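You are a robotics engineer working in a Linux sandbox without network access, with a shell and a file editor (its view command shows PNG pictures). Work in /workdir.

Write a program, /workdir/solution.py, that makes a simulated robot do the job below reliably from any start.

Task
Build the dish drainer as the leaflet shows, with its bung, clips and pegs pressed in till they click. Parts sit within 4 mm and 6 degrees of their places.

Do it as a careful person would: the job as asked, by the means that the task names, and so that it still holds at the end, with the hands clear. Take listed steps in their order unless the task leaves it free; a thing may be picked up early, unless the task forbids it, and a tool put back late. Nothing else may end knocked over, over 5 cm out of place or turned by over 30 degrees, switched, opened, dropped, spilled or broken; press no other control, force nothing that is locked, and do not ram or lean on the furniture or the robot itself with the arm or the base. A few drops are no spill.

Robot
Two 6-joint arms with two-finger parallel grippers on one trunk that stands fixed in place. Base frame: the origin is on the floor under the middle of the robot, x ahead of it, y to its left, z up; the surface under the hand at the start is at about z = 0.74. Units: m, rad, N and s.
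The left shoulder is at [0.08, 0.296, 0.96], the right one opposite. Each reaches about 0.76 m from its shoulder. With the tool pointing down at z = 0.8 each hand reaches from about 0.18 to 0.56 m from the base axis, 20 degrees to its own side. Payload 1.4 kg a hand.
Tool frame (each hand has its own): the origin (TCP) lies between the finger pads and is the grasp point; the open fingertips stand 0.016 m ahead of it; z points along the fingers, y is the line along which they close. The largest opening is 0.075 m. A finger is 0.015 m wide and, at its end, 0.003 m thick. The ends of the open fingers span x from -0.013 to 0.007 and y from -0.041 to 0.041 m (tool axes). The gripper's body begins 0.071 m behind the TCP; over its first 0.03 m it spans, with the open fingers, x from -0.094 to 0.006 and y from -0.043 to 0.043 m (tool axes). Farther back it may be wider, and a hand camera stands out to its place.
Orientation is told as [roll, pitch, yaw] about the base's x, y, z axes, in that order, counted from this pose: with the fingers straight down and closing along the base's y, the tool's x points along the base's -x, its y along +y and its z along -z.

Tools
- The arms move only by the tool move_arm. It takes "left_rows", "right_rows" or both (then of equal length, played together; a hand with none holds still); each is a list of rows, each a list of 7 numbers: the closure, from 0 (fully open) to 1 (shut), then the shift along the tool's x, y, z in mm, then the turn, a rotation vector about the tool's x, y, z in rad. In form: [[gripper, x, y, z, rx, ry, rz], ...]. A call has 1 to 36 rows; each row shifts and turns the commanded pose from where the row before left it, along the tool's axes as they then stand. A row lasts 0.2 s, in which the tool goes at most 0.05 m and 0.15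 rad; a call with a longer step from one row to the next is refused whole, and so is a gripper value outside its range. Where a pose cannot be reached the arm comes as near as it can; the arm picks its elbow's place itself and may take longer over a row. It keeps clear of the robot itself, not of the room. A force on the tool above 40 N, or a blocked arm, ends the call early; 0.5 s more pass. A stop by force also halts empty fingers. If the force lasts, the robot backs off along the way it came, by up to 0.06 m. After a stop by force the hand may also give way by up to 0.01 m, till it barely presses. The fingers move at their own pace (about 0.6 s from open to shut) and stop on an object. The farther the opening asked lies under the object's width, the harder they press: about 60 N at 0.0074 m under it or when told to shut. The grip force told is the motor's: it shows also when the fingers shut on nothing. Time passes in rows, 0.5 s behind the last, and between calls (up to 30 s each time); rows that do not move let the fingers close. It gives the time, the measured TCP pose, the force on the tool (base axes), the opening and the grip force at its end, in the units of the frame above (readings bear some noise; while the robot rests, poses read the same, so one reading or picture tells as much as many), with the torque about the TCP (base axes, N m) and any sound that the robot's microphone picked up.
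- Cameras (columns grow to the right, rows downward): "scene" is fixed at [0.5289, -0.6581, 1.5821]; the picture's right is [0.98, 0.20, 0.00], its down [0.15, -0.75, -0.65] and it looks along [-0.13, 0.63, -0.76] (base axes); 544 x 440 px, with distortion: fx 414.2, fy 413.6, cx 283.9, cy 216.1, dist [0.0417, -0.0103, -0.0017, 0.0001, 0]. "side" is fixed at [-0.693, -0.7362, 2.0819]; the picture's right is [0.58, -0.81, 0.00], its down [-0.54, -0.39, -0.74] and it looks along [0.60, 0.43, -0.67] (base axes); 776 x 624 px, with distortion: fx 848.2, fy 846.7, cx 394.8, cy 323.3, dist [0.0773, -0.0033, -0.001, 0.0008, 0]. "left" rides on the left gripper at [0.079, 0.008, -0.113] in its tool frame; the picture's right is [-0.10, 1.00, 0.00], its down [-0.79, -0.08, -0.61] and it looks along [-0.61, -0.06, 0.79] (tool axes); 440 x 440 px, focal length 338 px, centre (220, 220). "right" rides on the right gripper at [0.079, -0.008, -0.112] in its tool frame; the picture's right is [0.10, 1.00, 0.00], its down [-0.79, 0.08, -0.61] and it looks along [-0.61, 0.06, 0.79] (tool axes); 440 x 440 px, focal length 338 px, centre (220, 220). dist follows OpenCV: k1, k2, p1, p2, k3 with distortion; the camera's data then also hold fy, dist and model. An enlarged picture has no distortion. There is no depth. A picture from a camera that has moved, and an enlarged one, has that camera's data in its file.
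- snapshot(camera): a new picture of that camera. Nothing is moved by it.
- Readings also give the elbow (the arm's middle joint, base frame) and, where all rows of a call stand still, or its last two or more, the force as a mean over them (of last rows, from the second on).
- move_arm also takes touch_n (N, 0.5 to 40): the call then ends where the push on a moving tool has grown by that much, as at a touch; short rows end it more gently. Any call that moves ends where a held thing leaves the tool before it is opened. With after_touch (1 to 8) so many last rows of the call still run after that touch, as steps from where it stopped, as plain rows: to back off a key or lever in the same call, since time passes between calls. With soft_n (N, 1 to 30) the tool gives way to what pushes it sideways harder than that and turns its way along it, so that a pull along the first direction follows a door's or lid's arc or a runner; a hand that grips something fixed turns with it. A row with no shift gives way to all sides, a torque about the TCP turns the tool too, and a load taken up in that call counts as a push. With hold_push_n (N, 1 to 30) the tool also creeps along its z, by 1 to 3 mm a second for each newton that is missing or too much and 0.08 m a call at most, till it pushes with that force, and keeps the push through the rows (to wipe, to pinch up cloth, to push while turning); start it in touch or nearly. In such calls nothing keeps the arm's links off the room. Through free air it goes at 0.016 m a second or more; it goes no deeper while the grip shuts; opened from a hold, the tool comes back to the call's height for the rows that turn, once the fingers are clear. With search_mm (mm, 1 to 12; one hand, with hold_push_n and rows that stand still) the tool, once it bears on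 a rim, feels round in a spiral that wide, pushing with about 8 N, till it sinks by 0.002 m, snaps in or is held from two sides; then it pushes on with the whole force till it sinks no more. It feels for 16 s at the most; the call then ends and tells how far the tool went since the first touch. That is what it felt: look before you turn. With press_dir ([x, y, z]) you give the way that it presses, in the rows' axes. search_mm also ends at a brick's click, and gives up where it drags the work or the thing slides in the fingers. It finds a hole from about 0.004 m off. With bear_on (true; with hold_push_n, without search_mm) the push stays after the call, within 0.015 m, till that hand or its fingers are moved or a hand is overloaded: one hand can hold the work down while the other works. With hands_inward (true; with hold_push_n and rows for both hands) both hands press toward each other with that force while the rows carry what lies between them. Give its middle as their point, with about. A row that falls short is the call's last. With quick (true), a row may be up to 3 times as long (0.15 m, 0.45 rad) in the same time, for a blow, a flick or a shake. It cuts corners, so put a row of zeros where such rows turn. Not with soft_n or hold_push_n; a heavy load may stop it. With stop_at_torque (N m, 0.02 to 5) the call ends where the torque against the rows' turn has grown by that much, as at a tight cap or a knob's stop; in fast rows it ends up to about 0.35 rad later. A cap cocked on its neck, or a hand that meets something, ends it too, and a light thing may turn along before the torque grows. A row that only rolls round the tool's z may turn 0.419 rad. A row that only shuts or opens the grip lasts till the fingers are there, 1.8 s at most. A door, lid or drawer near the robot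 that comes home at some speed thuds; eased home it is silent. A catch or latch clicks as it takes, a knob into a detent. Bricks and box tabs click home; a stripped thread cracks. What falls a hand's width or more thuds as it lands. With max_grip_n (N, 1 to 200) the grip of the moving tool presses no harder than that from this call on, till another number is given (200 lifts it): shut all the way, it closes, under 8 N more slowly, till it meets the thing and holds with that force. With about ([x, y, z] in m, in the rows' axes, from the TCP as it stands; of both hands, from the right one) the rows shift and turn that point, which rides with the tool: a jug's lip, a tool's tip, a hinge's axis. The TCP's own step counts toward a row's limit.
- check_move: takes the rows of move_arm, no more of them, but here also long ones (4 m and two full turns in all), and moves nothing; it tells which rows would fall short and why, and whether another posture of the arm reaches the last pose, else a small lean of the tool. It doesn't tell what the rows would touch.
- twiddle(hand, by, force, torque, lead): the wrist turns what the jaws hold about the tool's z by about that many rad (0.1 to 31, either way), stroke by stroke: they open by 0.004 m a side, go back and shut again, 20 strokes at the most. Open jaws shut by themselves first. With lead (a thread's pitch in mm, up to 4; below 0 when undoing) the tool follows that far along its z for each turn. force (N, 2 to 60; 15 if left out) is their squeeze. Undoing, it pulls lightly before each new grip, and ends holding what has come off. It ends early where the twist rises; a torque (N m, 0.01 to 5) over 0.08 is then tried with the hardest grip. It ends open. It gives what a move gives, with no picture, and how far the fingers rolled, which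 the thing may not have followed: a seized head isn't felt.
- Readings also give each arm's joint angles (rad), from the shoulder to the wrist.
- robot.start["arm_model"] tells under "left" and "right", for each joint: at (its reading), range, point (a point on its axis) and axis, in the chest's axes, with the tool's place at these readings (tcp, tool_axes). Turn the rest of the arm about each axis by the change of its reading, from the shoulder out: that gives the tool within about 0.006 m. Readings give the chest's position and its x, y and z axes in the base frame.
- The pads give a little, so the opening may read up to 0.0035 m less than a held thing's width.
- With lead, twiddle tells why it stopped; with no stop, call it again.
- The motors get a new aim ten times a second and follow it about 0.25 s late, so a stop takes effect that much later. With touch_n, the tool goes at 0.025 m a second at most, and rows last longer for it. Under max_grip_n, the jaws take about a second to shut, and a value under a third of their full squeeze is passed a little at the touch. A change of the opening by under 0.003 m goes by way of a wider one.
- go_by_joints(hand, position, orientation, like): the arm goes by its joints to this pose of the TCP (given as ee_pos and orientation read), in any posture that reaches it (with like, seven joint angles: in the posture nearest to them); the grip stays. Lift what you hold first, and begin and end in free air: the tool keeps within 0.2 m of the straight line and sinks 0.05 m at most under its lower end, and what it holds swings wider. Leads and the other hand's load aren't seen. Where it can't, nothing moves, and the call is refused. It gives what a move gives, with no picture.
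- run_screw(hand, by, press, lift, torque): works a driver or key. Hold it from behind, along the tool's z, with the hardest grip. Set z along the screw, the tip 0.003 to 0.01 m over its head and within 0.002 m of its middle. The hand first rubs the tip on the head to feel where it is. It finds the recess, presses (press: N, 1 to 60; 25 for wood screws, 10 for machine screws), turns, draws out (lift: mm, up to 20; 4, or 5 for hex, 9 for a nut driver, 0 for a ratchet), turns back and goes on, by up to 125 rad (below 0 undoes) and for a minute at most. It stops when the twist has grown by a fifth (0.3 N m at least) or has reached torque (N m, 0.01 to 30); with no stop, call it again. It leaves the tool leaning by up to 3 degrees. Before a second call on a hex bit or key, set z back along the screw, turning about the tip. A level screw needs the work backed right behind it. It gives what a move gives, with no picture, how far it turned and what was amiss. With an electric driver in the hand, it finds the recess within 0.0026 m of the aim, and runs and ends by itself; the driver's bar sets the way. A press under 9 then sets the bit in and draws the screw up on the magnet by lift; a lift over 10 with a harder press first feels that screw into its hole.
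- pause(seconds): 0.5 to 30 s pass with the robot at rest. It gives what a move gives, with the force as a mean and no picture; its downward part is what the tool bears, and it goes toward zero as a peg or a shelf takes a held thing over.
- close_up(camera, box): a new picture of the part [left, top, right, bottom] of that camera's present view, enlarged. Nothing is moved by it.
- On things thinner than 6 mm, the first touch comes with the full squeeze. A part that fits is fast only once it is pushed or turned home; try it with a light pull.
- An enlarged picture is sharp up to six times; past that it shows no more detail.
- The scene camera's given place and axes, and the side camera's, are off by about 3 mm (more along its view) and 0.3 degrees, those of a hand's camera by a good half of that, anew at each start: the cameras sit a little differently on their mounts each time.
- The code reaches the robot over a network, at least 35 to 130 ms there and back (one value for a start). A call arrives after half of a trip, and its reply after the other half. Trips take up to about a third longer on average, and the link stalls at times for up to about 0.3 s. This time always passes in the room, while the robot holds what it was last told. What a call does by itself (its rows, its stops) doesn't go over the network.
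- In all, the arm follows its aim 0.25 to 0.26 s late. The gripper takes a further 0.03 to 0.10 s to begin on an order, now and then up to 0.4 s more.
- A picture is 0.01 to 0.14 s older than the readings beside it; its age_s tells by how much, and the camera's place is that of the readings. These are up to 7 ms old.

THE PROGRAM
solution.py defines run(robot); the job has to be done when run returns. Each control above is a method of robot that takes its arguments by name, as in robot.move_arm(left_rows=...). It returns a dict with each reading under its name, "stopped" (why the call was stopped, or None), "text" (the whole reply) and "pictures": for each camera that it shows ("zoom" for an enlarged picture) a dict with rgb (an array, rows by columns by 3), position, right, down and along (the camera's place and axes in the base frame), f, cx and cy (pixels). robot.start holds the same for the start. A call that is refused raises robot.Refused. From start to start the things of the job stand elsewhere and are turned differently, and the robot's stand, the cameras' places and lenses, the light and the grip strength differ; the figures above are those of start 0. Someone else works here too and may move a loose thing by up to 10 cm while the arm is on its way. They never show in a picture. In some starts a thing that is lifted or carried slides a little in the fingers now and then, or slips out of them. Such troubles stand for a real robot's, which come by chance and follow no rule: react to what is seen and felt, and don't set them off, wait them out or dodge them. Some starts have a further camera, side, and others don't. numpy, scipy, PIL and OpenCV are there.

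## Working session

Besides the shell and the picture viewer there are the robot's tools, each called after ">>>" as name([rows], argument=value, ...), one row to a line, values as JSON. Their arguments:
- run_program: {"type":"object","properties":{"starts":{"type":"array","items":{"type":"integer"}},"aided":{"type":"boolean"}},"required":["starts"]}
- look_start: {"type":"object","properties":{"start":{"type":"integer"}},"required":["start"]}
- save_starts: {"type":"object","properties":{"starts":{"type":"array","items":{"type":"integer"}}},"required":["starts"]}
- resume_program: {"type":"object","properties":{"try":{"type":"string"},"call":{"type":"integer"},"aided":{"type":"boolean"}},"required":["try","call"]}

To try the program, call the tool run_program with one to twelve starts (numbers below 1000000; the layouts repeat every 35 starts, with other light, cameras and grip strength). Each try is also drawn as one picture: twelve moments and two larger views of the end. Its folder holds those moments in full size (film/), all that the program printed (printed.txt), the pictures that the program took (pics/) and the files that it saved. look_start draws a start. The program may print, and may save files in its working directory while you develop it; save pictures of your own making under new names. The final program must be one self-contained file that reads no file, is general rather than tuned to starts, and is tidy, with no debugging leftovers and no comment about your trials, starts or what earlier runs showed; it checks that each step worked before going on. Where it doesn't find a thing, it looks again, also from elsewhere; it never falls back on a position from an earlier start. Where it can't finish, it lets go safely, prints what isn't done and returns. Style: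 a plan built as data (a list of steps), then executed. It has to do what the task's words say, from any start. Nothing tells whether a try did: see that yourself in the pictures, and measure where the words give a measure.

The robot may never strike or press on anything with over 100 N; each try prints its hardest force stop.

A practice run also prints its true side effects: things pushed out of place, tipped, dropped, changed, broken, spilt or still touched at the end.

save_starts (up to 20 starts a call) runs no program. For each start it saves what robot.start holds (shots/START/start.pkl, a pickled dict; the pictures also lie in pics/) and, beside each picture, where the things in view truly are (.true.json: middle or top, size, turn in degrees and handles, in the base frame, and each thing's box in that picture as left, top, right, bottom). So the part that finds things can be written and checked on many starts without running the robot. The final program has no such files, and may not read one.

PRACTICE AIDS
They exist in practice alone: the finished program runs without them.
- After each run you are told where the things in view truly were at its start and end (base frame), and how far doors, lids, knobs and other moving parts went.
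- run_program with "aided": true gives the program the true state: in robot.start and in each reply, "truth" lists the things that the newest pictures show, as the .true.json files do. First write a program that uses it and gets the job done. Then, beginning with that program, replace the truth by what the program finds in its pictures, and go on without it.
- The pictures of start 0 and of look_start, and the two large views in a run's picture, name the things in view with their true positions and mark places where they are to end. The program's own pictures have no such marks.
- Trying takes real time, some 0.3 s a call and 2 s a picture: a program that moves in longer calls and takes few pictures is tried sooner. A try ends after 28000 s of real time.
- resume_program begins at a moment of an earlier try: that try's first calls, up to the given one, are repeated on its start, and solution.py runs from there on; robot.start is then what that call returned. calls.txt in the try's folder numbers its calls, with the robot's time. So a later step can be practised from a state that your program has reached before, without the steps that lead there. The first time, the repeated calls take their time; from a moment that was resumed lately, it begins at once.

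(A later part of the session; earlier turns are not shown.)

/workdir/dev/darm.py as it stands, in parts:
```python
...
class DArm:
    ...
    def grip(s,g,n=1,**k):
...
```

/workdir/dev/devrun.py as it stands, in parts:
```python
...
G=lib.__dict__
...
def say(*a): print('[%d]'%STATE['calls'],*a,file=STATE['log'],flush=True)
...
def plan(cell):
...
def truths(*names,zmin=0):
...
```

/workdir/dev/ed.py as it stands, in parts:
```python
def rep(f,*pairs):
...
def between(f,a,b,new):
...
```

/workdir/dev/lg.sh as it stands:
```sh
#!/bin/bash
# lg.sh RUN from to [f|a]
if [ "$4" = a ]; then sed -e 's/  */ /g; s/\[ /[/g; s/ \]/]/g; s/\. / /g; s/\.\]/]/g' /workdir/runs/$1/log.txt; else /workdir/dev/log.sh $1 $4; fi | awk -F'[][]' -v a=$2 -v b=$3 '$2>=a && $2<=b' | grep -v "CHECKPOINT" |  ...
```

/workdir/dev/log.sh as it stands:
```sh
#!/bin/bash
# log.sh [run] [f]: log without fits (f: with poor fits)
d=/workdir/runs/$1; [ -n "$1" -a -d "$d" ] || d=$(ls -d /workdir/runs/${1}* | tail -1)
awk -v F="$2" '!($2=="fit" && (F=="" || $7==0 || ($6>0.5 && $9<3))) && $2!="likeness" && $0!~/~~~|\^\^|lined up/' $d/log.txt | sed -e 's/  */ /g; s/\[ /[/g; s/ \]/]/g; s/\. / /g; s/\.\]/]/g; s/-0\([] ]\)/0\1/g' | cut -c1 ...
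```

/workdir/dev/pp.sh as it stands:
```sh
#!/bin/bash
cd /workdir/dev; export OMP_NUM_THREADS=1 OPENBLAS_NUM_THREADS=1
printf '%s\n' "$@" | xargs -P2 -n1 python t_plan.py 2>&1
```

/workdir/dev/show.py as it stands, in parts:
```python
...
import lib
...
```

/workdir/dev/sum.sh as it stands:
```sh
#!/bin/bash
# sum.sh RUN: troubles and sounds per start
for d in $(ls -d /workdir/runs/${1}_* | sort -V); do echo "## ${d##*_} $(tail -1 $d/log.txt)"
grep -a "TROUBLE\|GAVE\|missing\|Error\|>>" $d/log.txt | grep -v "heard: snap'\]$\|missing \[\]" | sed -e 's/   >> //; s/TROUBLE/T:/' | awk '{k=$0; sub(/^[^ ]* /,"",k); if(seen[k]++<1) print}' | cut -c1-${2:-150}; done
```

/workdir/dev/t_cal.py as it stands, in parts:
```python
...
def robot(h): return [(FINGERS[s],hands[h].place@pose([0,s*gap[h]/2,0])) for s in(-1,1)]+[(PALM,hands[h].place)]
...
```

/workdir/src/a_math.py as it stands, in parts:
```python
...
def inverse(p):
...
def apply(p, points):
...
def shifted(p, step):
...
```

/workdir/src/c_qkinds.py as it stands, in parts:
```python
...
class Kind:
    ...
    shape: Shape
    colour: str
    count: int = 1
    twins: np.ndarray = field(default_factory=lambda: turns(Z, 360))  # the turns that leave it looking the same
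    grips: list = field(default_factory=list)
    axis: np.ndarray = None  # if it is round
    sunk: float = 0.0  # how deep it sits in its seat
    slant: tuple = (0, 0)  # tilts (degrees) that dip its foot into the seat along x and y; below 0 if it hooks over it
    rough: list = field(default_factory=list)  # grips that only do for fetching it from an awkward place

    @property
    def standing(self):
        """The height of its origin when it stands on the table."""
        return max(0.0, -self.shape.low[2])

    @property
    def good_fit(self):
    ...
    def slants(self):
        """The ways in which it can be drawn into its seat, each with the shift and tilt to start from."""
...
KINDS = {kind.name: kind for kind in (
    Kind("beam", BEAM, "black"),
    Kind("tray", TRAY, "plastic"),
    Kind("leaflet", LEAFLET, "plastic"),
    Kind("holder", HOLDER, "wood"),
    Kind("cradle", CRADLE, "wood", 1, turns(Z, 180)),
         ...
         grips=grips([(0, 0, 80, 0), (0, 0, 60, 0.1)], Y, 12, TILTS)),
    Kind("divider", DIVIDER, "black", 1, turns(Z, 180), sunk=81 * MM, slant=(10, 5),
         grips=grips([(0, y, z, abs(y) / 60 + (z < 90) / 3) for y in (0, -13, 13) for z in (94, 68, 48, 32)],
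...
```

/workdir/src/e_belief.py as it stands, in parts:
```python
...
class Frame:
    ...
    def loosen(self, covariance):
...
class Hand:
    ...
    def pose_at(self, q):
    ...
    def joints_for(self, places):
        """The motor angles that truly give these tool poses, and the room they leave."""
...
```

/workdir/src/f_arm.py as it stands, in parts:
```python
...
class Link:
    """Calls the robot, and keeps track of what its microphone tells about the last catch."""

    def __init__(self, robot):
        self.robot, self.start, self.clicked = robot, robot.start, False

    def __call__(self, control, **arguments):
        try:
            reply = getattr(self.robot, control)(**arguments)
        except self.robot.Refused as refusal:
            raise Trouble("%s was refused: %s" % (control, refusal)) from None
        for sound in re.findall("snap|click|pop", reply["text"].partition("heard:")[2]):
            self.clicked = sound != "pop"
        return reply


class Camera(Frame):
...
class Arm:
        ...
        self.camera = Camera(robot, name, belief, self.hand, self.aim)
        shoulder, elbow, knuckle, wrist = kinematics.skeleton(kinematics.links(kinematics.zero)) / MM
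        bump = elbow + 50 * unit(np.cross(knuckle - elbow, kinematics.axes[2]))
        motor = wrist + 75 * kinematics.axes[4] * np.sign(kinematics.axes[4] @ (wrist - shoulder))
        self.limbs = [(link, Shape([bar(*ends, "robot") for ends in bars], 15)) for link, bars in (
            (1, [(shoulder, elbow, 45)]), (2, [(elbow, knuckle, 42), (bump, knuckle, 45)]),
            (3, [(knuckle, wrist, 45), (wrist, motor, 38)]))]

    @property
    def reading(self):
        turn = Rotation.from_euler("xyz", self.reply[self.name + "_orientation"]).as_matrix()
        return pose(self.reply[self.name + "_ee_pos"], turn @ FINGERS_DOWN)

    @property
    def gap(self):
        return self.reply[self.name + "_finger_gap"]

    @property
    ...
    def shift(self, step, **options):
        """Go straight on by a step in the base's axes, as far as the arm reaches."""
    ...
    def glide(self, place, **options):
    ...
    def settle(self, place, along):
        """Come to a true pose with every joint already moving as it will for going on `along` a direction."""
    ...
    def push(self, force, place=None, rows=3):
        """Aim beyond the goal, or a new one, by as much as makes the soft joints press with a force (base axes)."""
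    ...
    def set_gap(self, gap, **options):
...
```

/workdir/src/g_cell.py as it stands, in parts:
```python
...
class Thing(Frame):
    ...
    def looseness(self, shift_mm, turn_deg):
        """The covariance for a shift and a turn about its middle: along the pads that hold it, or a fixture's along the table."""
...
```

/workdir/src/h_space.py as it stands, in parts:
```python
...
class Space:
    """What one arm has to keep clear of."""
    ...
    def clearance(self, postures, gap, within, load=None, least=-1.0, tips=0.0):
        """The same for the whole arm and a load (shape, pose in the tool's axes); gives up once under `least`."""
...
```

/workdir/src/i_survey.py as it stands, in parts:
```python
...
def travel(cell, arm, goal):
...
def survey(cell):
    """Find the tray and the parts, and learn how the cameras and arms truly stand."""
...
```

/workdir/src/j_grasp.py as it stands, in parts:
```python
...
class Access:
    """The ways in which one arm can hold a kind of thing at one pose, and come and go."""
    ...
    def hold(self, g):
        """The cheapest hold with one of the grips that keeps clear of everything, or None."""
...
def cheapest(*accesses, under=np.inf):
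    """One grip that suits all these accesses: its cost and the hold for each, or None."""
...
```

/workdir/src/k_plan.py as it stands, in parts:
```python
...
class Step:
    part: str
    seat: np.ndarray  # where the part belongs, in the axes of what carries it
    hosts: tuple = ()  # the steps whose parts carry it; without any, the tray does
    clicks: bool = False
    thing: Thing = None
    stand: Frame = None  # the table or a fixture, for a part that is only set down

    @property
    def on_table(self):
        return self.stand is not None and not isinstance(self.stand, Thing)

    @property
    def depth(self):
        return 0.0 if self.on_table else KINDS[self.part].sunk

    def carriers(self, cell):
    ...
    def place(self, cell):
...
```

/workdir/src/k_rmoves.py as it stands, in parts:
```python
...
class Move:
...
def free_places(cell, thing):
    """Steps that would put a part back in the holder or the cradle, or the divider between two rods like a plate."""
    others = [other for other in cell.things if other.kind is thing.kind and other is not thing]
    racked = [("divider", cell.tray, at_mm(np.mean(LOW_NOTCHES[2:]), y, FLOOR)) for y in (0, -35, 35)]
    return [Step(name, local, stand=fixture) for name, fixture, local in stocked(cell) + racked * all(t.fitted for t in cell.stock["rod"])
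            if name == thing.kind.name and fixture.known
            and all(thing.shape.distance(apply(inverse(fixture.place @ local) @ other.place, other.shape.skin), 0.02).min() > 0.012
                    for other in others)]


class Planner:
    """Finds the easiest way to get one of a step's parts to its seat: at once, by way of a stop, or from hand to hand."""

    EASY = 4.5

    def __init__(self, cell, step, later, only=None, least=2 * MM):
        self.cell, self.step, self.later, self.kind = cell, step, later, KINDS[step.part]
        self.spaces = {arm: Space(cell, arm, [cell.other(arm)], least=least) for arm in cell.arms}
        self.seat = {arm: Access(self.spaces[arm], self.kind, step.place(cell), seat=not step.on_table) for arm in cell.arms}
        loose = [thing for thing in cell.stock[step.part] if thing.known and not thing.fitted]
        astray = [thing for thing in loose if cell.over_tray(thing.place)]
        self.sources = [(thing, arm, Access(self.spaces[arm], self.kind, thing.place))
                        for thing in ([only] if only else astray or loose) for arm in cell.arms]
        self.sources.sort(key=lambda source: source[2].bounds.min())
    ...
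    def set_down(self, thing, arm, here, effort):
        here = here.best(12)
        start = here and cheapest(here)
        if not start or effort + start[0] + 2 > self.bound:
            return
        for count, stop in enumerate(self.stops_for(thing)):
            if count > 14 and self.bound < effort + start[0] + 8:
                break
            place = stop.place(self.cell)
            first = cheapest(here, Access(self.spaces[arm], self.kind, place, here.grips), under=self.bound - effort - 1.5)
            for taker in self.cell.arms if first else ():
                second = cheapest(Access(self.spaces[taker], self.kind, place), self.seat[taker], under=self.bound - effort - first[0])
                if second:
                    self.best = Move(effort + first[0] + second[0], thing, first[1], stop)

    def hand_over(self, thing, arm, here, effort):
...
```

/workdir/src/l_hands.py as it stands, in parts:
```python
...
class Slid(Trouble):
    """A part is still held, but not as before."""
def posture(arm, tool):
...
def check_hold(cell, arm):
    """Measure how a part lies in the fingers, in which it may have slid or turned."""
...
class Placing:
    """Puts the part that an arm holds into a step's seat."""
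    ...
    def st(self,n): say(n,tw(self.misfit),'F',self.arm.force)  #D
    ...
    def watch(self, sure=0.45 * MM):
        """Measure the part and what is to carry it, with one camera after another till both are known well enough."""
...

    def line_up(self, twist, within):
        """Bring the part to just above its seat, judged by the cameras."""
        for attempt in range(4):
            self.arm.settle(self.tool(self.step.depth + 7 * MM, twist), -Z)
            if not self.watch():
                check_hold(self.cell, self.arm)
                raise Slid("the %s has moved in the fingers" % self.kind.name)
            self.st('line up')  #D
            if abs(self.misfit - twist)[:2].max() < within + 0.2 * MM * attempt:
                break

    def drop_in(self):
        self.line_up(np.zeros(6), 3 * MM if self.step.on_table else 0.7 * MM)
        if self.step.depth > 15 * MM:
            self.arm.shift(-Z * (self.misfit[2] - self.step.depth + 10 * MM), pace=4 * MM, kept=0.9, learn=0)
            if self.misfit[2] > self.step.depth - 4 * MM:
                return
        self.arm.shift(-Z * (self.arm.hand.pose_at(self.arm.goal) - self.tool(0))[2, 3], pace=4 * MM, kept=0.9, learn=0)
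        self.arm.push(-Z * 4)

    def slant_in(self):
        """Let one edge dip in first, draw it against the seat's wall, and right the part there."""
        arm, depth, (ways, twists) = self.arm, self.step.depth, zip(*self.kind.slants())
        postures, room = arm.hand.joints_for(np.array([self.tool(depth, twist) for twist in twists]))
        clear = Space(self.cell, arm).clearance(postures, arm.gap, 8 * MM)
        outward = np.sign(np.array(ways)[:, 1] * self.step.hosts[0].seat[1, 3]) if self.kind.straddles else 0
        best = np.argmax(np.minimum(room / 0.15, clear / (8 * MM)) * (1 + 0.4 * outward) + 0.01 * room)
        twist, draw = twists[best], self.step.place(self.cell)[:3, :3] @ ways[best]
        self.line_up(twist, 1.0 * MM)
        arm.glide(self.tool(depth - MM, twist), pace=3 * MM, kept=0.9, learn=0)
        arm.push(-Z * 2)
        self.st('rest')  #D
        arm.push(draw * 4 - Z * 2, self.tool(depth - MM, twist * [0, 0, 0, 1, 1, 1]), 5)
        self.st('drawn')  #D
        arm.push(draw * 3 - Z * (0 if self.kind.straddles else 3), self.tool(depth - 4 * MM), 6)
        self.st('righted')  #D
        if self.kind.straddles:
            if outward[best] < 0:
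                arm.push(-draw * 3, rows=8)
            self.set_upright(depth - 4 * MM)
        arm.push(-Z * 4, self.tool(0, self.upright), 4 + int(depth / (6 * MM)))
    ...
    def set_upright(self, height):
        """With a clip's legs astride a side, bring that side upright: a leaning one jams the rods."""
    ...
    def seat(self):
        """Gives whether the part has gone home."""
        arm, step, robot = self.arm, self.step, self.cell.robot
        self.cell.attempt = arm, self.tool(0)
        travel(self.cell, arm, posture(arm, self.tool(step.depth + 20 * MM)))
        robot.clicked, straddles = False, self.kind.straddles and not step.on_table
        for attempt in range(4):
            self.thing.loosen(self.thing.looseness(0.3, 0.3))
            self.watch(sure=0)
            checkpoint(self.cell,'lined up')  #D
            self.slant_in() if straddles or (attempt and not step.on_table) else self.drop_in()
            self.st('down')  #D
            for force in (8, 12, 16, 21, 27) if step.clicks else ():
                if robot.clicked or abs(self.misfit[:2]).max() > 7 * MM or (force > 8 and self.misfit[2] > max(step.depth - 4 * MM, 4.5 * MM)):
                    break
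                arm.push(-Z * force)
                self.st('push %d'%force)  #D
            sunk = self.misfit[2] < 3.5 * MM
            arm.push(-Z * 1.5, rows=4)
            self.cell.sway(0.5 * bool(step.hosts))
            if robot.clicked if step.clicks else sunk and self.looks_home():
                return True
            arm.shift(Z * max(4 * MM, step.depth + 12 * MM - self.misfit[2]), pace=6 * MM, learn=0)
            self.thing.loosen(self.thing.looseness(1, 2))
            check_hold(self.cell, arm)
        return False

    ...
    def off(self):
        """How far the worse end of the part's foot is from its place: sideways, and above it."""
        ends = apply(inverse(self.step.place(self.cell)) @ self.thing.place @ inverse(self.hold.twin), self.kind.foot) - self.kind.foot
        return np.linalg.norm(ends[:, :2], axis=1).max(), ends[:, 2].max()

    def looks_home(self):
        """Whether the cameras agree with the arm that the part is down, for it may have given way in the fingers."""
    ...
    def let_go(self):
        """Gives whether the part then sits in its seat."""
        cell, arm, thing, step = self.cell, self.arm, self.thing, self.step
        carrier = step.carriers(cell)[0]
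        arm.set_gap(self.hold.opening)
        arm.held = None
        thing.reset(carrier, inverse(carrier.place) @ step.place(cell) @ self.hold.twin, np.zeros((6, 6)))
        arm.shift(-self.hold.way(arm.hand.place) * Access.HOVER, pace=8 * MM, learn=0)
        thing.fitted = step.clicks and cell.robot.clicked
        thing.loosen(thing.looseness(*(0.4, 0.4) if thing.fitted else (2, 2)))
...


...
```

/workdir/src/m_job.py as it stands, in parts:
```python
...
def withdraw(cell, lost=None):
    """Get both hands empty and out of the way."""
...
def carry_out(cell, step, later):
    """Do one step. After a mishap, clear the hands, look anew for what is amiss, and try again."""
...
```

```bash
cd /workdir; dev/lg.sh 031_start15 456 492 a | grep -v "fit " | cut -c1-170; dev/lg.sh 031_start15 655 700 a | grep -v "fit " | cut -c1-170
```

```text
[456] left True 0.2 0.4 [-0.1 -0 0.3] [-0.3 0.2 0.3]
[456] ===== handle_clip1 left cost 2.2 [-12 0 19] lean 30 
[463] at grip [0.6 -1 0.4] [0 0.1 -0.1] short 0.0
[464] closed gap 14.0 51.6 [-0.3 -0.5 -0.8] [-0.1 -0 0]
[466] in hand [0.5 -0.1 0.7] [-0.1 0.6 0.2] gap 14.0
[472] line up [-0.5 1.9 13.3] [12.5 0.5 0.2]
[475] line up [-1.7 -0.4 12.2] [12.3 0.8 -0]
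[478] line up [-1.2 -0.7 12.7] [12.3 0.5 -0]
[480] rest [-1.9 -2.5 8.1] [11.9 0.1 -0.2]
[481] drawn [-2.7 7.7 5.4] [13.5 0.9 0.5]
[482] righted [0.3 6.9 3.5] [1 0.3 0.3]
[484] upright [1.1 -0.1 7.7] [-0.2 -0.3 0.2]
[484] [1.1 -0.4 7.7] [-0.1 -0.3 0.2]
[486] upright [0.2 0.3 5.4] [-0.2 -0.2 0.2]
[486] [0.2 -0.2 5.4] [0 -0.2 0.2]
[487] >> ['heard: snap']
[487] down [-0.7 0.3 0] [-0.1 0 -0.1]
[492] left True 0.1 0.4 [-0.1 0 0.3] [-0.2 -0 -0.1]
[492] ===== peg3 right cost 1.2 [0 0 80] lean 40 
[655] left True 4.9 -3.3 [2.1 -4.3 -3.9] [-1.5 -10.5 0.7]
[655] ===== divider0 left cost 1.9 [0 0 94] lean 42 
[662] at grip [1.3 -0.4 0.7] [0.3 0.5 -0] short 0.0
[663] closed gap 1.9 52.0 [0.9 -0.4 0.4] [0.3 0.5 -0.1]
[665] in hand [-1.1 0.2 0.2] [0 -0.6 -0] gap 1.9
[671] line up [-1 4.3 84.9] [0.4 0.4 0.1]
[674] line up [0.5 0.1 87.4] [-0.5 0.1 0.2]
[675] down [0.6 -5.3 80.5] [-1.2 -0.4 0.1]
[678] in hand [-2.7 -0 3.4] [-0 -1.1 -0.1] gap 1.9
[683] line up [1.3 -1.6 88.7] [-5.5 -9.9 0]
[685] rest [0.8 -1.5 79.6] [-5 -9.9 -0]
[686] drawn [-13.3 10.7 71.2] [-3.1 -7.4 0.8]
[687] righted [-8.7 5.1 65.1] [1.3 1.6 -0.1]
[688] down [-2.4 0.9 -0] [0.6 0.9 0.1]
[691] home? True 0.7 0.9 [-0.2 0.6 0.8] [0.1 0.1 0.3]
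[695] left True 1.6 0.7 [1.3 -0.7 0.5] [-0.6 -1.2 0.4]
[698] lean [-0.5 0.4 0.1]
[700] lean [-0.6 -1.1 0.2]
[700] UNDONE []
[700] real time 1712 cpu 112
```

```bash
cd /workdir; dev/sum.sh 031 130 | head -70; cat dev/t_plan.py; cat dev/t_one.py
```

```text
## start7 [799] real time 1954 cpu 129
[787] ['left hand out of reach, approached as far as the arm can: row 14 (row 14: joint 4 at its end (1 is at the shoulder); short
[788] ['left hand out of reach, approached as far as the arm can: row 2 (row 2: joint 4 at its end (1 is at the shoulder); short b
[794] ['left hand out of reach, approached as far as the arm can: row 1 (row 1: joint 4 at its end (1 is at the shoulder); short b
[799] T: no way to seat the divider as it is held
[799] GAVE UP go_by_joints was refused: it found no way there; nothing moved
## start9 [150] real time 423 cpu 42
[93] T: no way to seat the side as it is held
[149] T: the side is not in its seat
[150] T: no side is within reach
[150] GAVE UP no side is within reach
## start10 [925] real time 2415 cpu 160
[658] T: no free way for the right arm
[818] T: the divider does not go in
## start11 [411] real time 1036 cpu 94
[410] T: the rod has to be taken another way
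[411] T: no rod is within reach
[411] GAVE UP no rod is within reach
## start12 [965] real time 2263 cpu 183
[455] ['stopped in row 9 (left hand): the held thing left the tool; the commanded pose is now the measured one']
[455] T: the left arm was stopped on its way
[732] T: no free way for the right arm
[739] ["right hand out of reach, approached as far as the arm can: row 3 (row 3: the arm would meet the robot's body; short by 0.0
[742] ["right hand out of reach, approached as far as the arm can: row 1 (row 1: the arm can't take that pose from this posture; s
[743] ["right hand out of reach, approached as far as the arm can: row 1 (row 1: the arm would meet the robot's body; short by 0.0
[784] T: no free way for the left arm
[790] ['stopped in row 12 (left hand): touch']
[821] T: the divider is not where it was
[929] missing ['divider0']
[929] T: no divider is within reach
[963] GAVE UP the divider is not where it was
## start13 [1177] real time 2863 cpu 219
[112] missing ['long_clip1']
[388] T: no long clip is within reach
[920] T: the divider does not go in
[984] ['stopped in row 11 (left hand): touch']
[1029] T: the divider has to be taken another way
[1049] T: no way to seat the divider as it is held
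[1063] ['stopped in row 25 (right hand): touch']
## start14 [43] real time 132 cpu 28
[42] GAVE UP the tray is nowhere to be seen
## start15 [700] real time 1712 cpu 112
[622] ['heard: pop']
## start16 [772] real time 2051 cpu 147
## start19 [785] real time 1985 cpu 142
[285] T: the long clip is not where it was
[424] T: the rod is not where it was
## start20 [1448] real time 3515 cpu 315
[93] T: the bung is not where it was
[103] T: the bung has to be taken another way
[371] T: the rod does not go in
[1013] ['stopped in row 4 (left hand): touch']
[1428] GAVE UP the rod does not go in
## start21 [796] real time 2144 cpu 128
[747] T: the divider has to be taken another way
from devrun import *
STATE['log']=sys.stdout
lim=float(os.environ.get('LIM',8)); only=os.environ.get('ONLY','').split(',')
def hs(h,p): return '%s %s lean %.0f roll %.0f op %.0f'%(h.arm.name[0],((h.grip.place@PAD)[:3,3]*1e3).round().astype(int),np.arccos(-h.tool(p)[2,2])/DEG,np.arcsin(h.tool(p)[2,1])/DEG,h.opening*1e3)
for n in sys.argv[1:]:
    run='000_off%02d'%int(n); cell=restore(run,0); PL=leaflet(); T0=time.time(); out=[]; relays=0
    for i,step in enumerate(PL):
        k=0
        while not step.thing:
            k+=1; t0=time.time(); skip=only!=[''] and step.part not in only
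            pl=not skip and Planner(cell,step,PL[i+1:]); m=(pl.move() or pl.clearing()) if k<5 and not skip else None
            if not m:
                t=[t for t in cell.stock[step.part] if not t.fitted][0]; goal=step; t.known=True
                if not skip: out.append('   %d %s NONE %s'%(i,step.part,t.middle.round(2)))
            else:
                t,goal=m.thing,m.goal; relays+=goal is not step or bool(m.meeting)
                if m.cost>lim or time.time()-t0>12: out.append(' '.join(map(str,['  ',i,tag(t),t.middle[:2].round(2),'%.1f'%m.cost,hs(m.take,t.place),'' if goal is step else 'via %s'%goal.place(cell)[:2,3].round(2),*([m.meeting[0][:2,3]]+[hs(h,m.meeting[0]) for h in m.meeting[1:]] if m.meeting else []),'skew %.0f'%(m.take.grip.skew/DEG),'%.0fs'%(time.time()-t0)])))
            t.reset(cell.table,inverse(cell.table.place)@goal.place(cell),spread(1,1))
            if goal is step: t.fitted=True; step.thing=t
    print(n,cell.tray.place[:2,3].round(2),'relays',relays,'%.0fs'%(time.time()-T0),*['\n'+o for o in out],flush=True)
"""t_one.py RUN n shift turn tries: refit a logged picture"""
from show import *
d=rundir(sys.argv[1]); F=load(d); ims=[]
for n in sys.argv[2].split(','):
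    f=F[int(n)]; v=viewof(d,f); sh=KINDS[f['kind']].shape
    cov=f['cov']+carry_twist(pose(sh.middle))@spread(float(sys.argv[3]),float(sys.argv[4]))@carry_twist(pose(sh.middle)).T
    print('prior sd',np.sqrt(np.diag(f['cov']))[:3]*1e3,np.sqrt(np.diag(f['cov']))[3:]/DEG)
    rng=np.random.default_rng(0); R=[]
    for i in range(int(sys.argv[5])):
        s=nudged(f['rel'],rng.multivariate_normal(np.zeros(6),cov)*(i>0))
        R.append(Fit(v,[(sh,s)]+others(f),cov/2))
    print([round(r.score,2) for r in R])
    R.sort(key=lambda r:-r.score)
    for r in R[:3]:
        dd=difference(f['rel'],r.place); print('%.2f e%.2f'%(r.score,r.ends),r.count,(dd[:3]*1e3).round(1),(dd[3:]/DEG).round(1))
    img=(255*(v.image/255)**.75).astype('uint8'); img=cv2.resize(img,None,fx=1.6,fy=1.6); draw(v,[(sh,R[0].place)]+others(f),img=img,scale=1.6,most=700); ims.append(img)
save(ims,3)
```

```bash
cd /workdir; for s in 7 10 13 21 16 19 12; do echo "## $s"; n=$(grep -a "===== divider" runs/031_start$s/log.txt | head -1 | sed 's/^\[\([0-9]*\).*/\1/'); dev/lg.sh 031_start$s $n $((n+130)) a | grep -a "=====\|down\|in hand\|rest\|drawn\|righted\|home\|left [TF]\|TROU" | cut -c1-90 | head -22; done
```

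```text
## 7
[697] left True 0.5 0.5 [0.4 -0.2 0.3] [0.1 -0.3 -0.1]
[697] ===== divider0 left cost 7.9 [0 0 94] lean 50 relay
[707] in hand [-0.6 -0 0] [0 0.5 -0] gap 2.1
[719] down [-1.5 1.5 -1.6] [0.5 0.3 0.2]
[722] home? True 1.8 -0.4 [-1.7 0 -0.5] [0.1 0.3 0.2]
[728] left True 5.1 -0.2 [-2.1 4.6 -0.9] [1.9 9 0.5]
[728] ===== divider0 left cost 3.4 [0 0 94] lean 31 
[738] in hand [-0.6 0.1 0.2] [0.2 -1 -0.2] gap 37.6
[754] down [6.9 -2.5 81.4] [-0.2 -1.4 -0.2]
[757] in hand [-1.1 0.1 1] [0.3 -0.9 -0.2] gap 37.6
[764] rest [-1.6 -1.4 79.8] [-5.2 10 0.2]
[765] drawn [3 9.7 79.9] [-3.8 9.3 1.3]
[766] righted [2.4 2.9 78.2] [0 -0.2 0.7]
[767] down [65.3 1.7 57.1] [0.3 -12.6 0.4]
[771] in hand [3.9 0.1 -0.8] [0 -45.9 -0.3] gap 37.7
[784] rest [-2.1 -0.2 77.7] [4.8 10.2 0.1]
[785] drawn [-3.3 -9.1 73.2] [4.5 10.8 -1.6]
[786] righted [-4 -5.4 69] [0.5 1.7 -1.7]
[787] down [-1.3 -1.7 8.9] [0 2.3 -0.2]
[790] in hand [4.4 0 12.7] [0 -46.3 0.1] gap 37.7
[799] in hand [-50 -1 38.6] [-0.1 -42.4 -0.1] gap 37.7
[799] TROUBLE no way to seat the divider as it is held
## 10
[704] left True 0.7 0.2 [-0.3 -0.4 0.1] [0.1 -0.1 0.2]
[704] ===== divider0 right cost 5.9 [0 0 94] lean 20 relay
[714] in hand [-0.3 0 -0.9] [-0 0.7 -0] gap 1.8
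[730] down [-2 -0.2 -2.4] [-0.5 0.2 0]
[733] home? True 1.0 -0.8 [-0.7 -0.7 -1] [-0.5 0 -0]
[737] left True 1.0 -0.3 [-0.6 -0.9 -0.4] [-0.3 -0.1 -0.1]
[737] ===== divider0 left cost 1.9 [0 0 94] lean 40 
[751] in hand [1.4 0.1 -2.9] [0 -0.7 -0] gap 1.9
[767] down [0.1 -4 80.1] [-0.7 -0.4 0.3]
[770] in hand [1.7 -0.1 3.8] [-0 2.2 0.1] gap 1.9
[777] rest [-0 -1.7 79.7] [-5 -9.9 -0.1]
[778] drawn [-4.4 7.3 79.3] [-4.4 -9.5 0.5]
[779] righted [-19.6 8.6 68.6] [1.1 3.7 0.7]
[780] down [-12.6 1.6 -0.4] [0.2 2.8 0.5]
[783] home? True 10.4 0.3 [-10.2 0.9 0.2] [0.1 2.1 0.6]
[785] in hand [2.1 -0.1 4] [0 1.7 0.2] gap 1.9
[795] rest [0.4 -2.2 78.4] [-5.1 -9.8 0.1]
[796] drawn [-6.1 8.3 77.6] [-4 -8.8 0.6]
[797] righted [-20.5 9.1 67.6] [1.2 4.6 0.6]
[798] down [-12.8 2.8 -0.9] [0.6 2.6 0.6]
[801] home? True 11.2 -0.9 [-10.5 3.3 -1.3] [1.1 2.2 0.6]
[803] in hand [0.4 -0.2 3.7] [0.1 1.8 0.2] gap 1.9
## 13
[794] left True 0.6 0.1 [0.3 -0.4 -0.1] [-0.1 -0.3 -0.1]
[794] ===== divider0 right cost 4.6 [0 0 94] lean 30 relay
[803] in hand [-1.1 -0 1.1] [0.1 0.2 0] gap 2.2
[822] down [-2.4 -1.7 -1.4] [-0.3 0.4 -0.3]
[825] home? True 2.5 -1.4 [-2.4 -0.5 -1.4] [-0 0.3 -0.2]
[829] left True 6.2 4.3 [-0.2 -5.4 1.5] [-7.9 4.3 -7.5]
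[829] ===== divider0 left cost 1.3 [0 0 94] lean 38 
[839] in hand [1.2 -0.2 -1.6] [-0.2 -2.1 0.1] gap 2.0
[854] down [-0.5 -1.3 2.5] [0.1 0.2 0.2]
[857] home? True 3.0 3.8 [2.2 -1.8 3.8] [0.1 -0.2 0.4]
[859] in hand [3.4 -0.4 -2.2] [-0 -3.8 0.6] gap 2.0
[872] rest [0.7 -3.3 80] [-5.4 -10 -0.2]
[873] drawn [-11.7 6.4 75.9] [-4.1 -8.1 0.1]
[874] righted [-21 6.2 68.8] [1.2 4.1 0.4]
[875] down [-11.9 1.9 0.1] [0.5 2.3 0.3]
[878] home? True 11.2 -1.6 [-11 -0.2 -1.6] [0 2.1 0.5]
[880] in hand [7 -0.3 -7.2] [0 -6.4 0.6] gap 1.7
[890] rest [0.9 0.4 80.8] [5 -10 0.1]
[891] drawn [-13.4 -16.3 79.9] [3 -8.3 -1.4]
[892] righted [-14.8 -16.7 77.9] [-2.4 2.1 -0.9]
[893] down [-9.8 -25.8 67.5] [-8.9 1.9 2]
[897] in hand [10.2 -0.6 -5.1] [-2.7 -2.8 -0.9] gap 2.1
## 21
[706] left True 0.5 0.3 [0.2 0.3 0.1] [0 -0.2 0.1]
[706] ===== divider0 left cost 9.1 [0 13 94] lean 70 relay
[720] in hand [3.7 -0.1 -0.7] [-0 0.4 -0] gap 1.8
[735] down [-2.2 0.8 -1.7] [0.4 0.8 0.1]
[738] home? True 2.1 -1.0 [-1.9 -0.4 -1.1] [-0.1 0.7 0.3]
[742] left True 1.6 2.4 [-0.8 1.1 1.2] [-3.7 -0.8 -0.9]
[742] ===== divider0 left cost 2.7 [0 13 94] lean 29 
[747] TROUBLE the divider has to be taken another way
[748] ===== divider0 left cost 3.2 [0 0 68] lean 34 
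[751] TROUBLE the divider has to be taken another way
[752] ===== divider0 left cost 3.7 [0 0 94] lean 47 
[761] in hand [0.2 -0 -0.7] [0.7 0.3 -0.6] gap 37.5
[771] down [7.6 -2.5 81.1] [-0.2 -1.7 0.1]
[774] in hand [0.2 0.1 0.3] [1 -1.3 -0.6] gap 37.5
[781] rest [1.4 1.6 79.6] [5.1 -10.2 0.1]
[782] drawn [-11.8 -10.6 69.1] [4 -8 -1.4]
[783] righted [-6.6 -6.5 65.5] [-0.2 1.3 -0.8]
[784] down [-2.4 -1.9 -0.3] [0 0.4 -0.2]
[787] home? True 0.2 1.0 [-0.2 0 1] [0 -0.4 -0.1]
[791] left True 3.5 0.3 [3.4 -0.3 0.3] [0 -1.7 -0.2]
## 16
[693] left True 0.5 0.4 [0 0.3 0.4] [-0.1 0 0.2]
[693] ===== divider0 right cost 7.6 [0 -13 32] lean 38 handover
[703] in hand [0.6 -0.1 0.8] [-0 0.8 -0.1] gap 2.1
[705] in hand [0.6 -0.1 0.8] [-0 0.8 -0.1] gap 2.1
[715] in hand [3.1 -0.1 1] [-0 0.2 -0] gap 2.1
[726] down [2.3 -4.1 82] [-1.2 -0.5 -0.1]
[729] in hand [3.2 -0.1 0.7] [-0.1 -0.4 -0.1] gap 2.1
[739] rest [-0.1 3.1 72.6] [5.7 -9.4 0.2]
[740] drawn [-14.6 -9.8 71.7] [4.7 -7.7 -1.2]
[741] righted [-7.2 -3.3 65.2] [0.7 0.8 -0.8]
[742] down [-0.6 3.1 -1.5] [0.5 0.5 0.3]
[745] home? True 3.8 -0.2 [-0.1 3.8 -0.4] [0.6 0.3 0.2]
[747] in hand [2.7 -0.1 0.7] [-0.1 -0.9 -0.1] gap 2.3
[757] rest [-0.7 2.1 72.3] [5.6 -9.4 -0]
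[758] drawn [-13.2 -9.9 72] [4.8 -7.9 -1.1]
[759] righted [-7.5 -3 66.3] [0.7 1 -0.9]
[760] down [-0.4 2.8 -1.6] [0.3 0.4 0.3]
[763] home? True 2.9 -0.4 [0 2.9 -0.4] [0.1 0.3 0.3]
[767] left True 1.1 0.3 [0.7 0.8 0.3] [0.1 -0.6 0.2]
## 19
[734] left True 0.2 0.5 [-0.1 0.1 0.4] [0 -0.2 0]
[734] ===== divider0 left cost 3.4 [0 -13 94] lean 60 
[746] in hand [-1.5 -0.1 0.3] [-0 -0.3 -0] gap 1.8
[759] down [-0.5 -4 79.9] [-0.9 -0.1 0.3]
[762] in hand [-0.9 -0 -0.8] [0 -1.2 0] gap 1.8
[769] rest [-0.1 3.1 73.4] [5.7 -9.3 -0.1]
[770] drawn [-15.4 -7.7 74.6] [4.6 -7.2 -0.9]
[771] righted [-6.3 -1.7 67.7] [0.7 1 -1]
[772] down [0.6 2.2 -1.7] [0.7 -0.1 -0.4]
[775] home? True 0.5 0.0 [-0.3 -0.4 -0.1] [-0.5 -0 0.1]
[779] left True 2.5 0.4 [-1.6 0 0.3] [-0.1 0.4 -2.6]
## 12
[772] left True 0.9 0.5 [-0.3 -0.8 0.3] [0 -0.1 0]
[772] ===== divider0 left cost 3.3 [0 13 94] lean 69 
[784] in hand [-0.1 -0 0.3] [0 -0.1 -0] gap 2.1
[784] TROUBLE no free way for the left arm
[817] ===== divider0 left cost 1.3 [0 0 94] lean 30 
[821] TROUBLE the divider is not where it was
[856] ===== divider0 left cost 2.5 [0 13 94] lean 20 
[860] TROUBLE the divider is not where it was
[875] ===== divider0 left cost 2.7 [0 -13 94] lean 6 
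[879] TROUBLE the divider is not where it was
```

```bash
cd /workdir; python - <<'E'
import sys; sys.path.insert(0,'dev')
from ed import *
rep('src/c_qkinds.py',
'''    rough: list = field''','''    bite: float = 4 * MM  # how far it has to dip in till the seat guides it
    draw: float = 4.0  # the sideways force that its seat can take
    rough: list = field''',
'sunk=81 * MM, slant=(10, 5),','sunk=81 * MM, slant=(12, 12), bite=8 * MM, draw=1.2,')
rep('src/k_plan.py',
'''    stand: Frame = None  # the table or a fixture, for a part that is only set down
''','''    stand: Frame = None  # the table or a fixture, for a part that is only set down
    sunk: float = None  # how deep it sits there, if not as deep as in its own seat
''',
'return 0.0 if self.on_table else KINDS[self.part].sunk','return 0.0 if self.on_table else self.sunk or KINDS[self.part].sunk')
rep('src/k_rmoves.py',
'''    return [Step(name, local, stand=fixture) for name, fixture, local in''','''    depths = {cell.holder: 15 * MM, cell.tray: 44 * MM}
    return [Step(name, local, stand=fixture, sunk=depths.get(fixture)) for name, fixture, local in''',
'''            place = stop.place(self.cell)
            first = cheapest(here, Access(self.spaces[arm], self.kind, place, here.grips), under=self.bound - effort - 1.5)
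            for taker in self.cell.arms if first else ():
                second = cheapest(Access(self.spaces[taker], self.kind, place), self.seat[taker], under=self.bound - effort - first[0])
                if second:
                    self.best = Move(effort + first[0] + second[0], thing, first[1], stop)
''','''            place, toll = stop.place(self.cell), effort + self.RACKED * (stop.stand is self.cell.tray)
            first = cheapest(here, Access(self.spaces[arm], self.kind, place, here.grips), under=self.bound - toll - 1.5)
            for taker in self.cell.arms if first else ():
                second = cheapest(Access(self.spaces[taker], self.kind, place), self.seat[taker], under=self.bound - toll - first[0])
                if second:
                    self.best = Move(toll + first[0] + second[0], thing, first[1], stop)
''',
'''    EASY = 4.5
''','''    EASY = 4.5
    RACKED = 6.0  # what it costs to stand a part between the rods, where it leans as it likes
''')
rep('src/f_arm.py',
'''"""Calls the robot, and keeps track of what its microphone tells about the last catch."""''','''"""Calls the robot, and keeps track of what its microphone tells about the catches."""''',
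'''        self.robot, self.start, self.clicked = robot, robot.start, False
''','''        self.robot, self.start = robot, robot.start
        self.clicked, self.catches, self.popped_at = False, 0, None  # the last catch; how many hold; the hands when one gave
''',
'''            self.clicked = sound != "pop"
''','''            self.clicked = sound != "pop"
            self.catches += 1 if self.clicked else -1
            self.popped_at = self.popped_at if self.clicked else np.array([reply[name + "_ee_pos"] for name in HANDS])
''')
between('src/l_hands.py','    def line_up(self','    @property\n    def upright','''    def line_up(self, twist, within):
        """Bring the part to just above its seat, judged by the cameras."""
        dip = abs(twist[[4, 3]]) @ self.kind.shape.high[:2]
        for attempt in range(4):
            self.arm.settle(self.tool(self.step.depth + 5 * MM + max(dip, 2 * MM), twist), -Z)
            if not self.watch():
                check_hold(self.cell, self.arm)
                raise Slid("the %s has moved in the fingers" % self.kind.name)
            self.st('line up')  #D
            if abs(self.misfit - twist)[:2].max() < within + 0.2 * MM * attempt:
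                break

    @property
    def caught(self):
        """Whether the part has dipped far enough into its seat."""
        return self.misfit[2] < self.step.depth - self.kind.bite

    def lower(self, height):
        self.arm.shift(-Z * (self.arm.hand.pose_at(self.arm.goal) - self.tool(height))[2, 3], pace=4 * MM, kept=0.9, learn=0)

    def drop_in(self):
        self.line_up(np.zeros(6), 3 * MM if self.step.on_table or self.step.stand is self.cell.tray else 0.7 * MM)
        if self.step.depth > 15 * MM:
            self.lower(self.step.depth - self.kind.bite - 6 * MM)
            if not self.caught:
                return
        self.lower(0)
        self.arm.push(-Z * 4)

    def slant_in(self):
        """Let one edge dip in first, draw it against the seat's wall, and right the part there."""
        arm, kind, depth, (ways, twists) = self.arm, self.kind, self.step.depth, zip(*self.kind.slants())
        postures, room = arm.hand.joints_for(np.array([self.tool(depth, twist) for twist in twists]))
        clear = Space(self.cell, arm).clearance(postures, arm.gap, 8 * MM)
        outward = np.sign(np.array(ways)[:, 1] * self.step.hosts[0].seat[1, 3]) if kind.straddles else 0
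        best = np.argmax(np.minimum(room / 0.15, clear / (8 * MM)) * (1 + 0.4 * outward) + 0.01 * room)
        twist, draw = twists[best], self.step.place(self.cell)[:3, :3] @ ways[best] * kind.draw
        self.line_up(twist, 1.0 * MM)
        arm.glide(self.tool(depth - MM, twist), pace=3 * MM, kept=0.9, learn=0)
        arm.push(-Z * 2)
        self.st('rest')  #D
        arm.push(draw - Z * 2, self.tool(depth - MM, twist * [0, 0, 0, 1, 1, 1]), 5)
        self.st('drawn')  #D
        arm.push(0.75 * draw - Z * (0 if kind.straddles else 3), self.tool(depth - kind.bite), 6)
        self.st('righted')  #D
        if kind.straddles:
            if outward[best] < 0:
                arm.push(-0.75 * draw, rows=8)
            self.set_upright(depth - kind.bite)
        if depth > 30 * MM:
            arm.push(-Z * 3, rows=6)
            self.st('eased')  #D
            if not self.caught:
                return
        arm.push(-Z * 4, self.tool(0, self.upright), 4 + int(depth / (6 * MM)))

''')
rep('src/l_hands.py',
"self.slant_in() if straddles or (attempt and not step.on_table) else self.drop_in()",
"self.slant_in() if tight or (attempt and not step.on_table) else self.drop_in()",
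"robot.clicked, straddles = False, self.kind.straddles and not step.on_table",
"robot.clicked, tight = False, (self.kind.straddles or self.kind.name == \"divider\") and not step.stand",
'''        ends = apply(inverse(self.step.place(self.cell)) @ self.thing.place @ inverse(self.hold.twin), self.kind.foot) - self.kind.foot
''','''        foot = self.kind.foot + Z * max(0, self.step.depth - 21 * MM)
        ends = apply(inverse(self.step.place(self.cell)) @ self.thing.place @ inverse(self.hold.twin), foot) - foot
''',
'''"""How far the worse end of the part's foot is from its place: sideways, and above it."""''',
'''"""How far the worse end of the part is from its place, at the seat's mouth: sideways, and above it."""''',
'''        arm.set_gap(self.hold.opening)
        arm.held = None
''','''        arm.set_gap(min(self.hold.opening, arm.grip.width + 11 * MM))
        arm.held = None
''')
E
cat > solution.py <<'E'
import sys; sys.path.insert(0,'/workdir/dev')
from devrun import *
@wrap
def run(cell):
    PL=plan(cell); survey(cell); carry_out(cell,PL[-2],PL[-1:])
    rng=np.random.default_rng(1); real=G['put']
    def trial(cell,arm,step):
        if step.stand: return real(cell,arm,step)
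        for k in range(6):
            P=Placing(cell,arm,step); err=np.r_[rng.uniform(-1,1,2)*.8*MM*(k>1),0,0,0,0]
            travel(cell,arm,posture(arm,shifted(P.tool(step.depth+.05),np.r_[rng.uniform(-.04,.01),rng.uniform(-.03,.03),0])))
            travel(cell,arm,posture(arm,P.tool(step.depth+.02)))
            P.watch(sure=0); tool=P.tool; mis=type(P).misfit
            class Q(Placing):
                def tool(s,h,t=np.zeros(6)): return Placing.tool(s,h,t+err)
                @property
                def misfit(s): return Placing.misfit.fget(s)-err
            P.__class__=Q
            P.slant_in(); P.st('down'); sunk=P.misfit[2]<3.5*MM
            arm.push(-Z*1.5,rows=4); home=P.looks_home()
            say('RESULT',k,(err[:2]*1e3).round(1),'sunk',sunk,'home',home,truths('divider','pot','cup'))
            arm.shift(Z*max(4*MM,step.depth+12*MM-P.misfit[2]),pace=6*MM,learn=0)
            P.thing.loosen(P.thing.looseness(1,2)); check_hold(cell,arm)
        real(cell,arm,step)
    G['put']=trial
    carry_out(cell,PL[-1],[]); withdraw(cell)
E
grep -o '"name": "[^"]*"' shots/0/pics/*scene.true.json | sort | uniq -c; cd dev; ONLY=divider LIM=0 ./pp.sh 7 10 13 15 16 21 12 0 | grep -v relays | cut -c1-200
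```

```text
      1 "name": "cutlery pot"
      1 "name": "drain bung"
      2 "name": "handle clip"
      2 "name": "long clip"
      1 "name": "pot divider"
      7 "name": "rack rod"
      2 "name": "rack side"
   19 divider0 [ 0.36 -0.41] 7.1 r [ 0  0 94] lean 60 roll 0 op 59  skew 0 2s
   19 divider0 [ 0.34 -0.25] 10.3 r [  0 -13  48] lean 60 roll 0 op 23  [0.3  0.06] r [  0 -13  48] lean 60 roll 0 op 23 l [ 0  0 94] lean 40 roll 0 op 50 skew 0 3s
   19 divider0 [ 0.32 -0.4 ] 7.2 r [ 0  0 68] lean 50 roll 0 op 23  [0.3  0.06] r [ 0  0 68] lean 50 roll 0 op 23 l [ 0 13 94] lean 40 roll 0 op 23 skew 0 3s
   19 divider0 [ 0.35 -0.4 ] 7.3 r [  0 -13  68] lean 50 roll 0 op 23  [0.3  0.06] r [  0 -13  68] lean 50 roll 0 op 23 l [ 0  0 94] lean 40 roll 0 op 23 skew 0 3s
   19 divider0 [ 0.36 -0.39] 8.2 r [ 0  0 48] lean 38 roll 0 op 23  [0.3  0.06] r [ 0  0 48] lean 38 roll 0 op 23 l [ 0  0 94] lean 70 roll 0 op 23 skew 0 2s
   19 divider0 [ 0.4  -0.31] 9.7 r [  0 -13  32] lean 50 roll 0 op 23  [0.3  0.06] r [  0 -13  32] lean 50 roll 0 op 23 l [ 0  0 94] lean 40 roll 0 op 23 skew 0 3s
   19 divider0 [ 0.23 -0.4 ] 3.2 l [ 0 13 94] lean 70 roll 0 op 23  skew 0 1s
   19 divider0 [ 0.37 -0.37] 7.5 r [  0 -13  68] lean 50 roll 0 op 23  [0.3  0.06] r [  0 -13  68] lean 50 roll 0 op 23 l [ 0  0 94] lean 40 roll 0 op 23 skew 0 3s
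```

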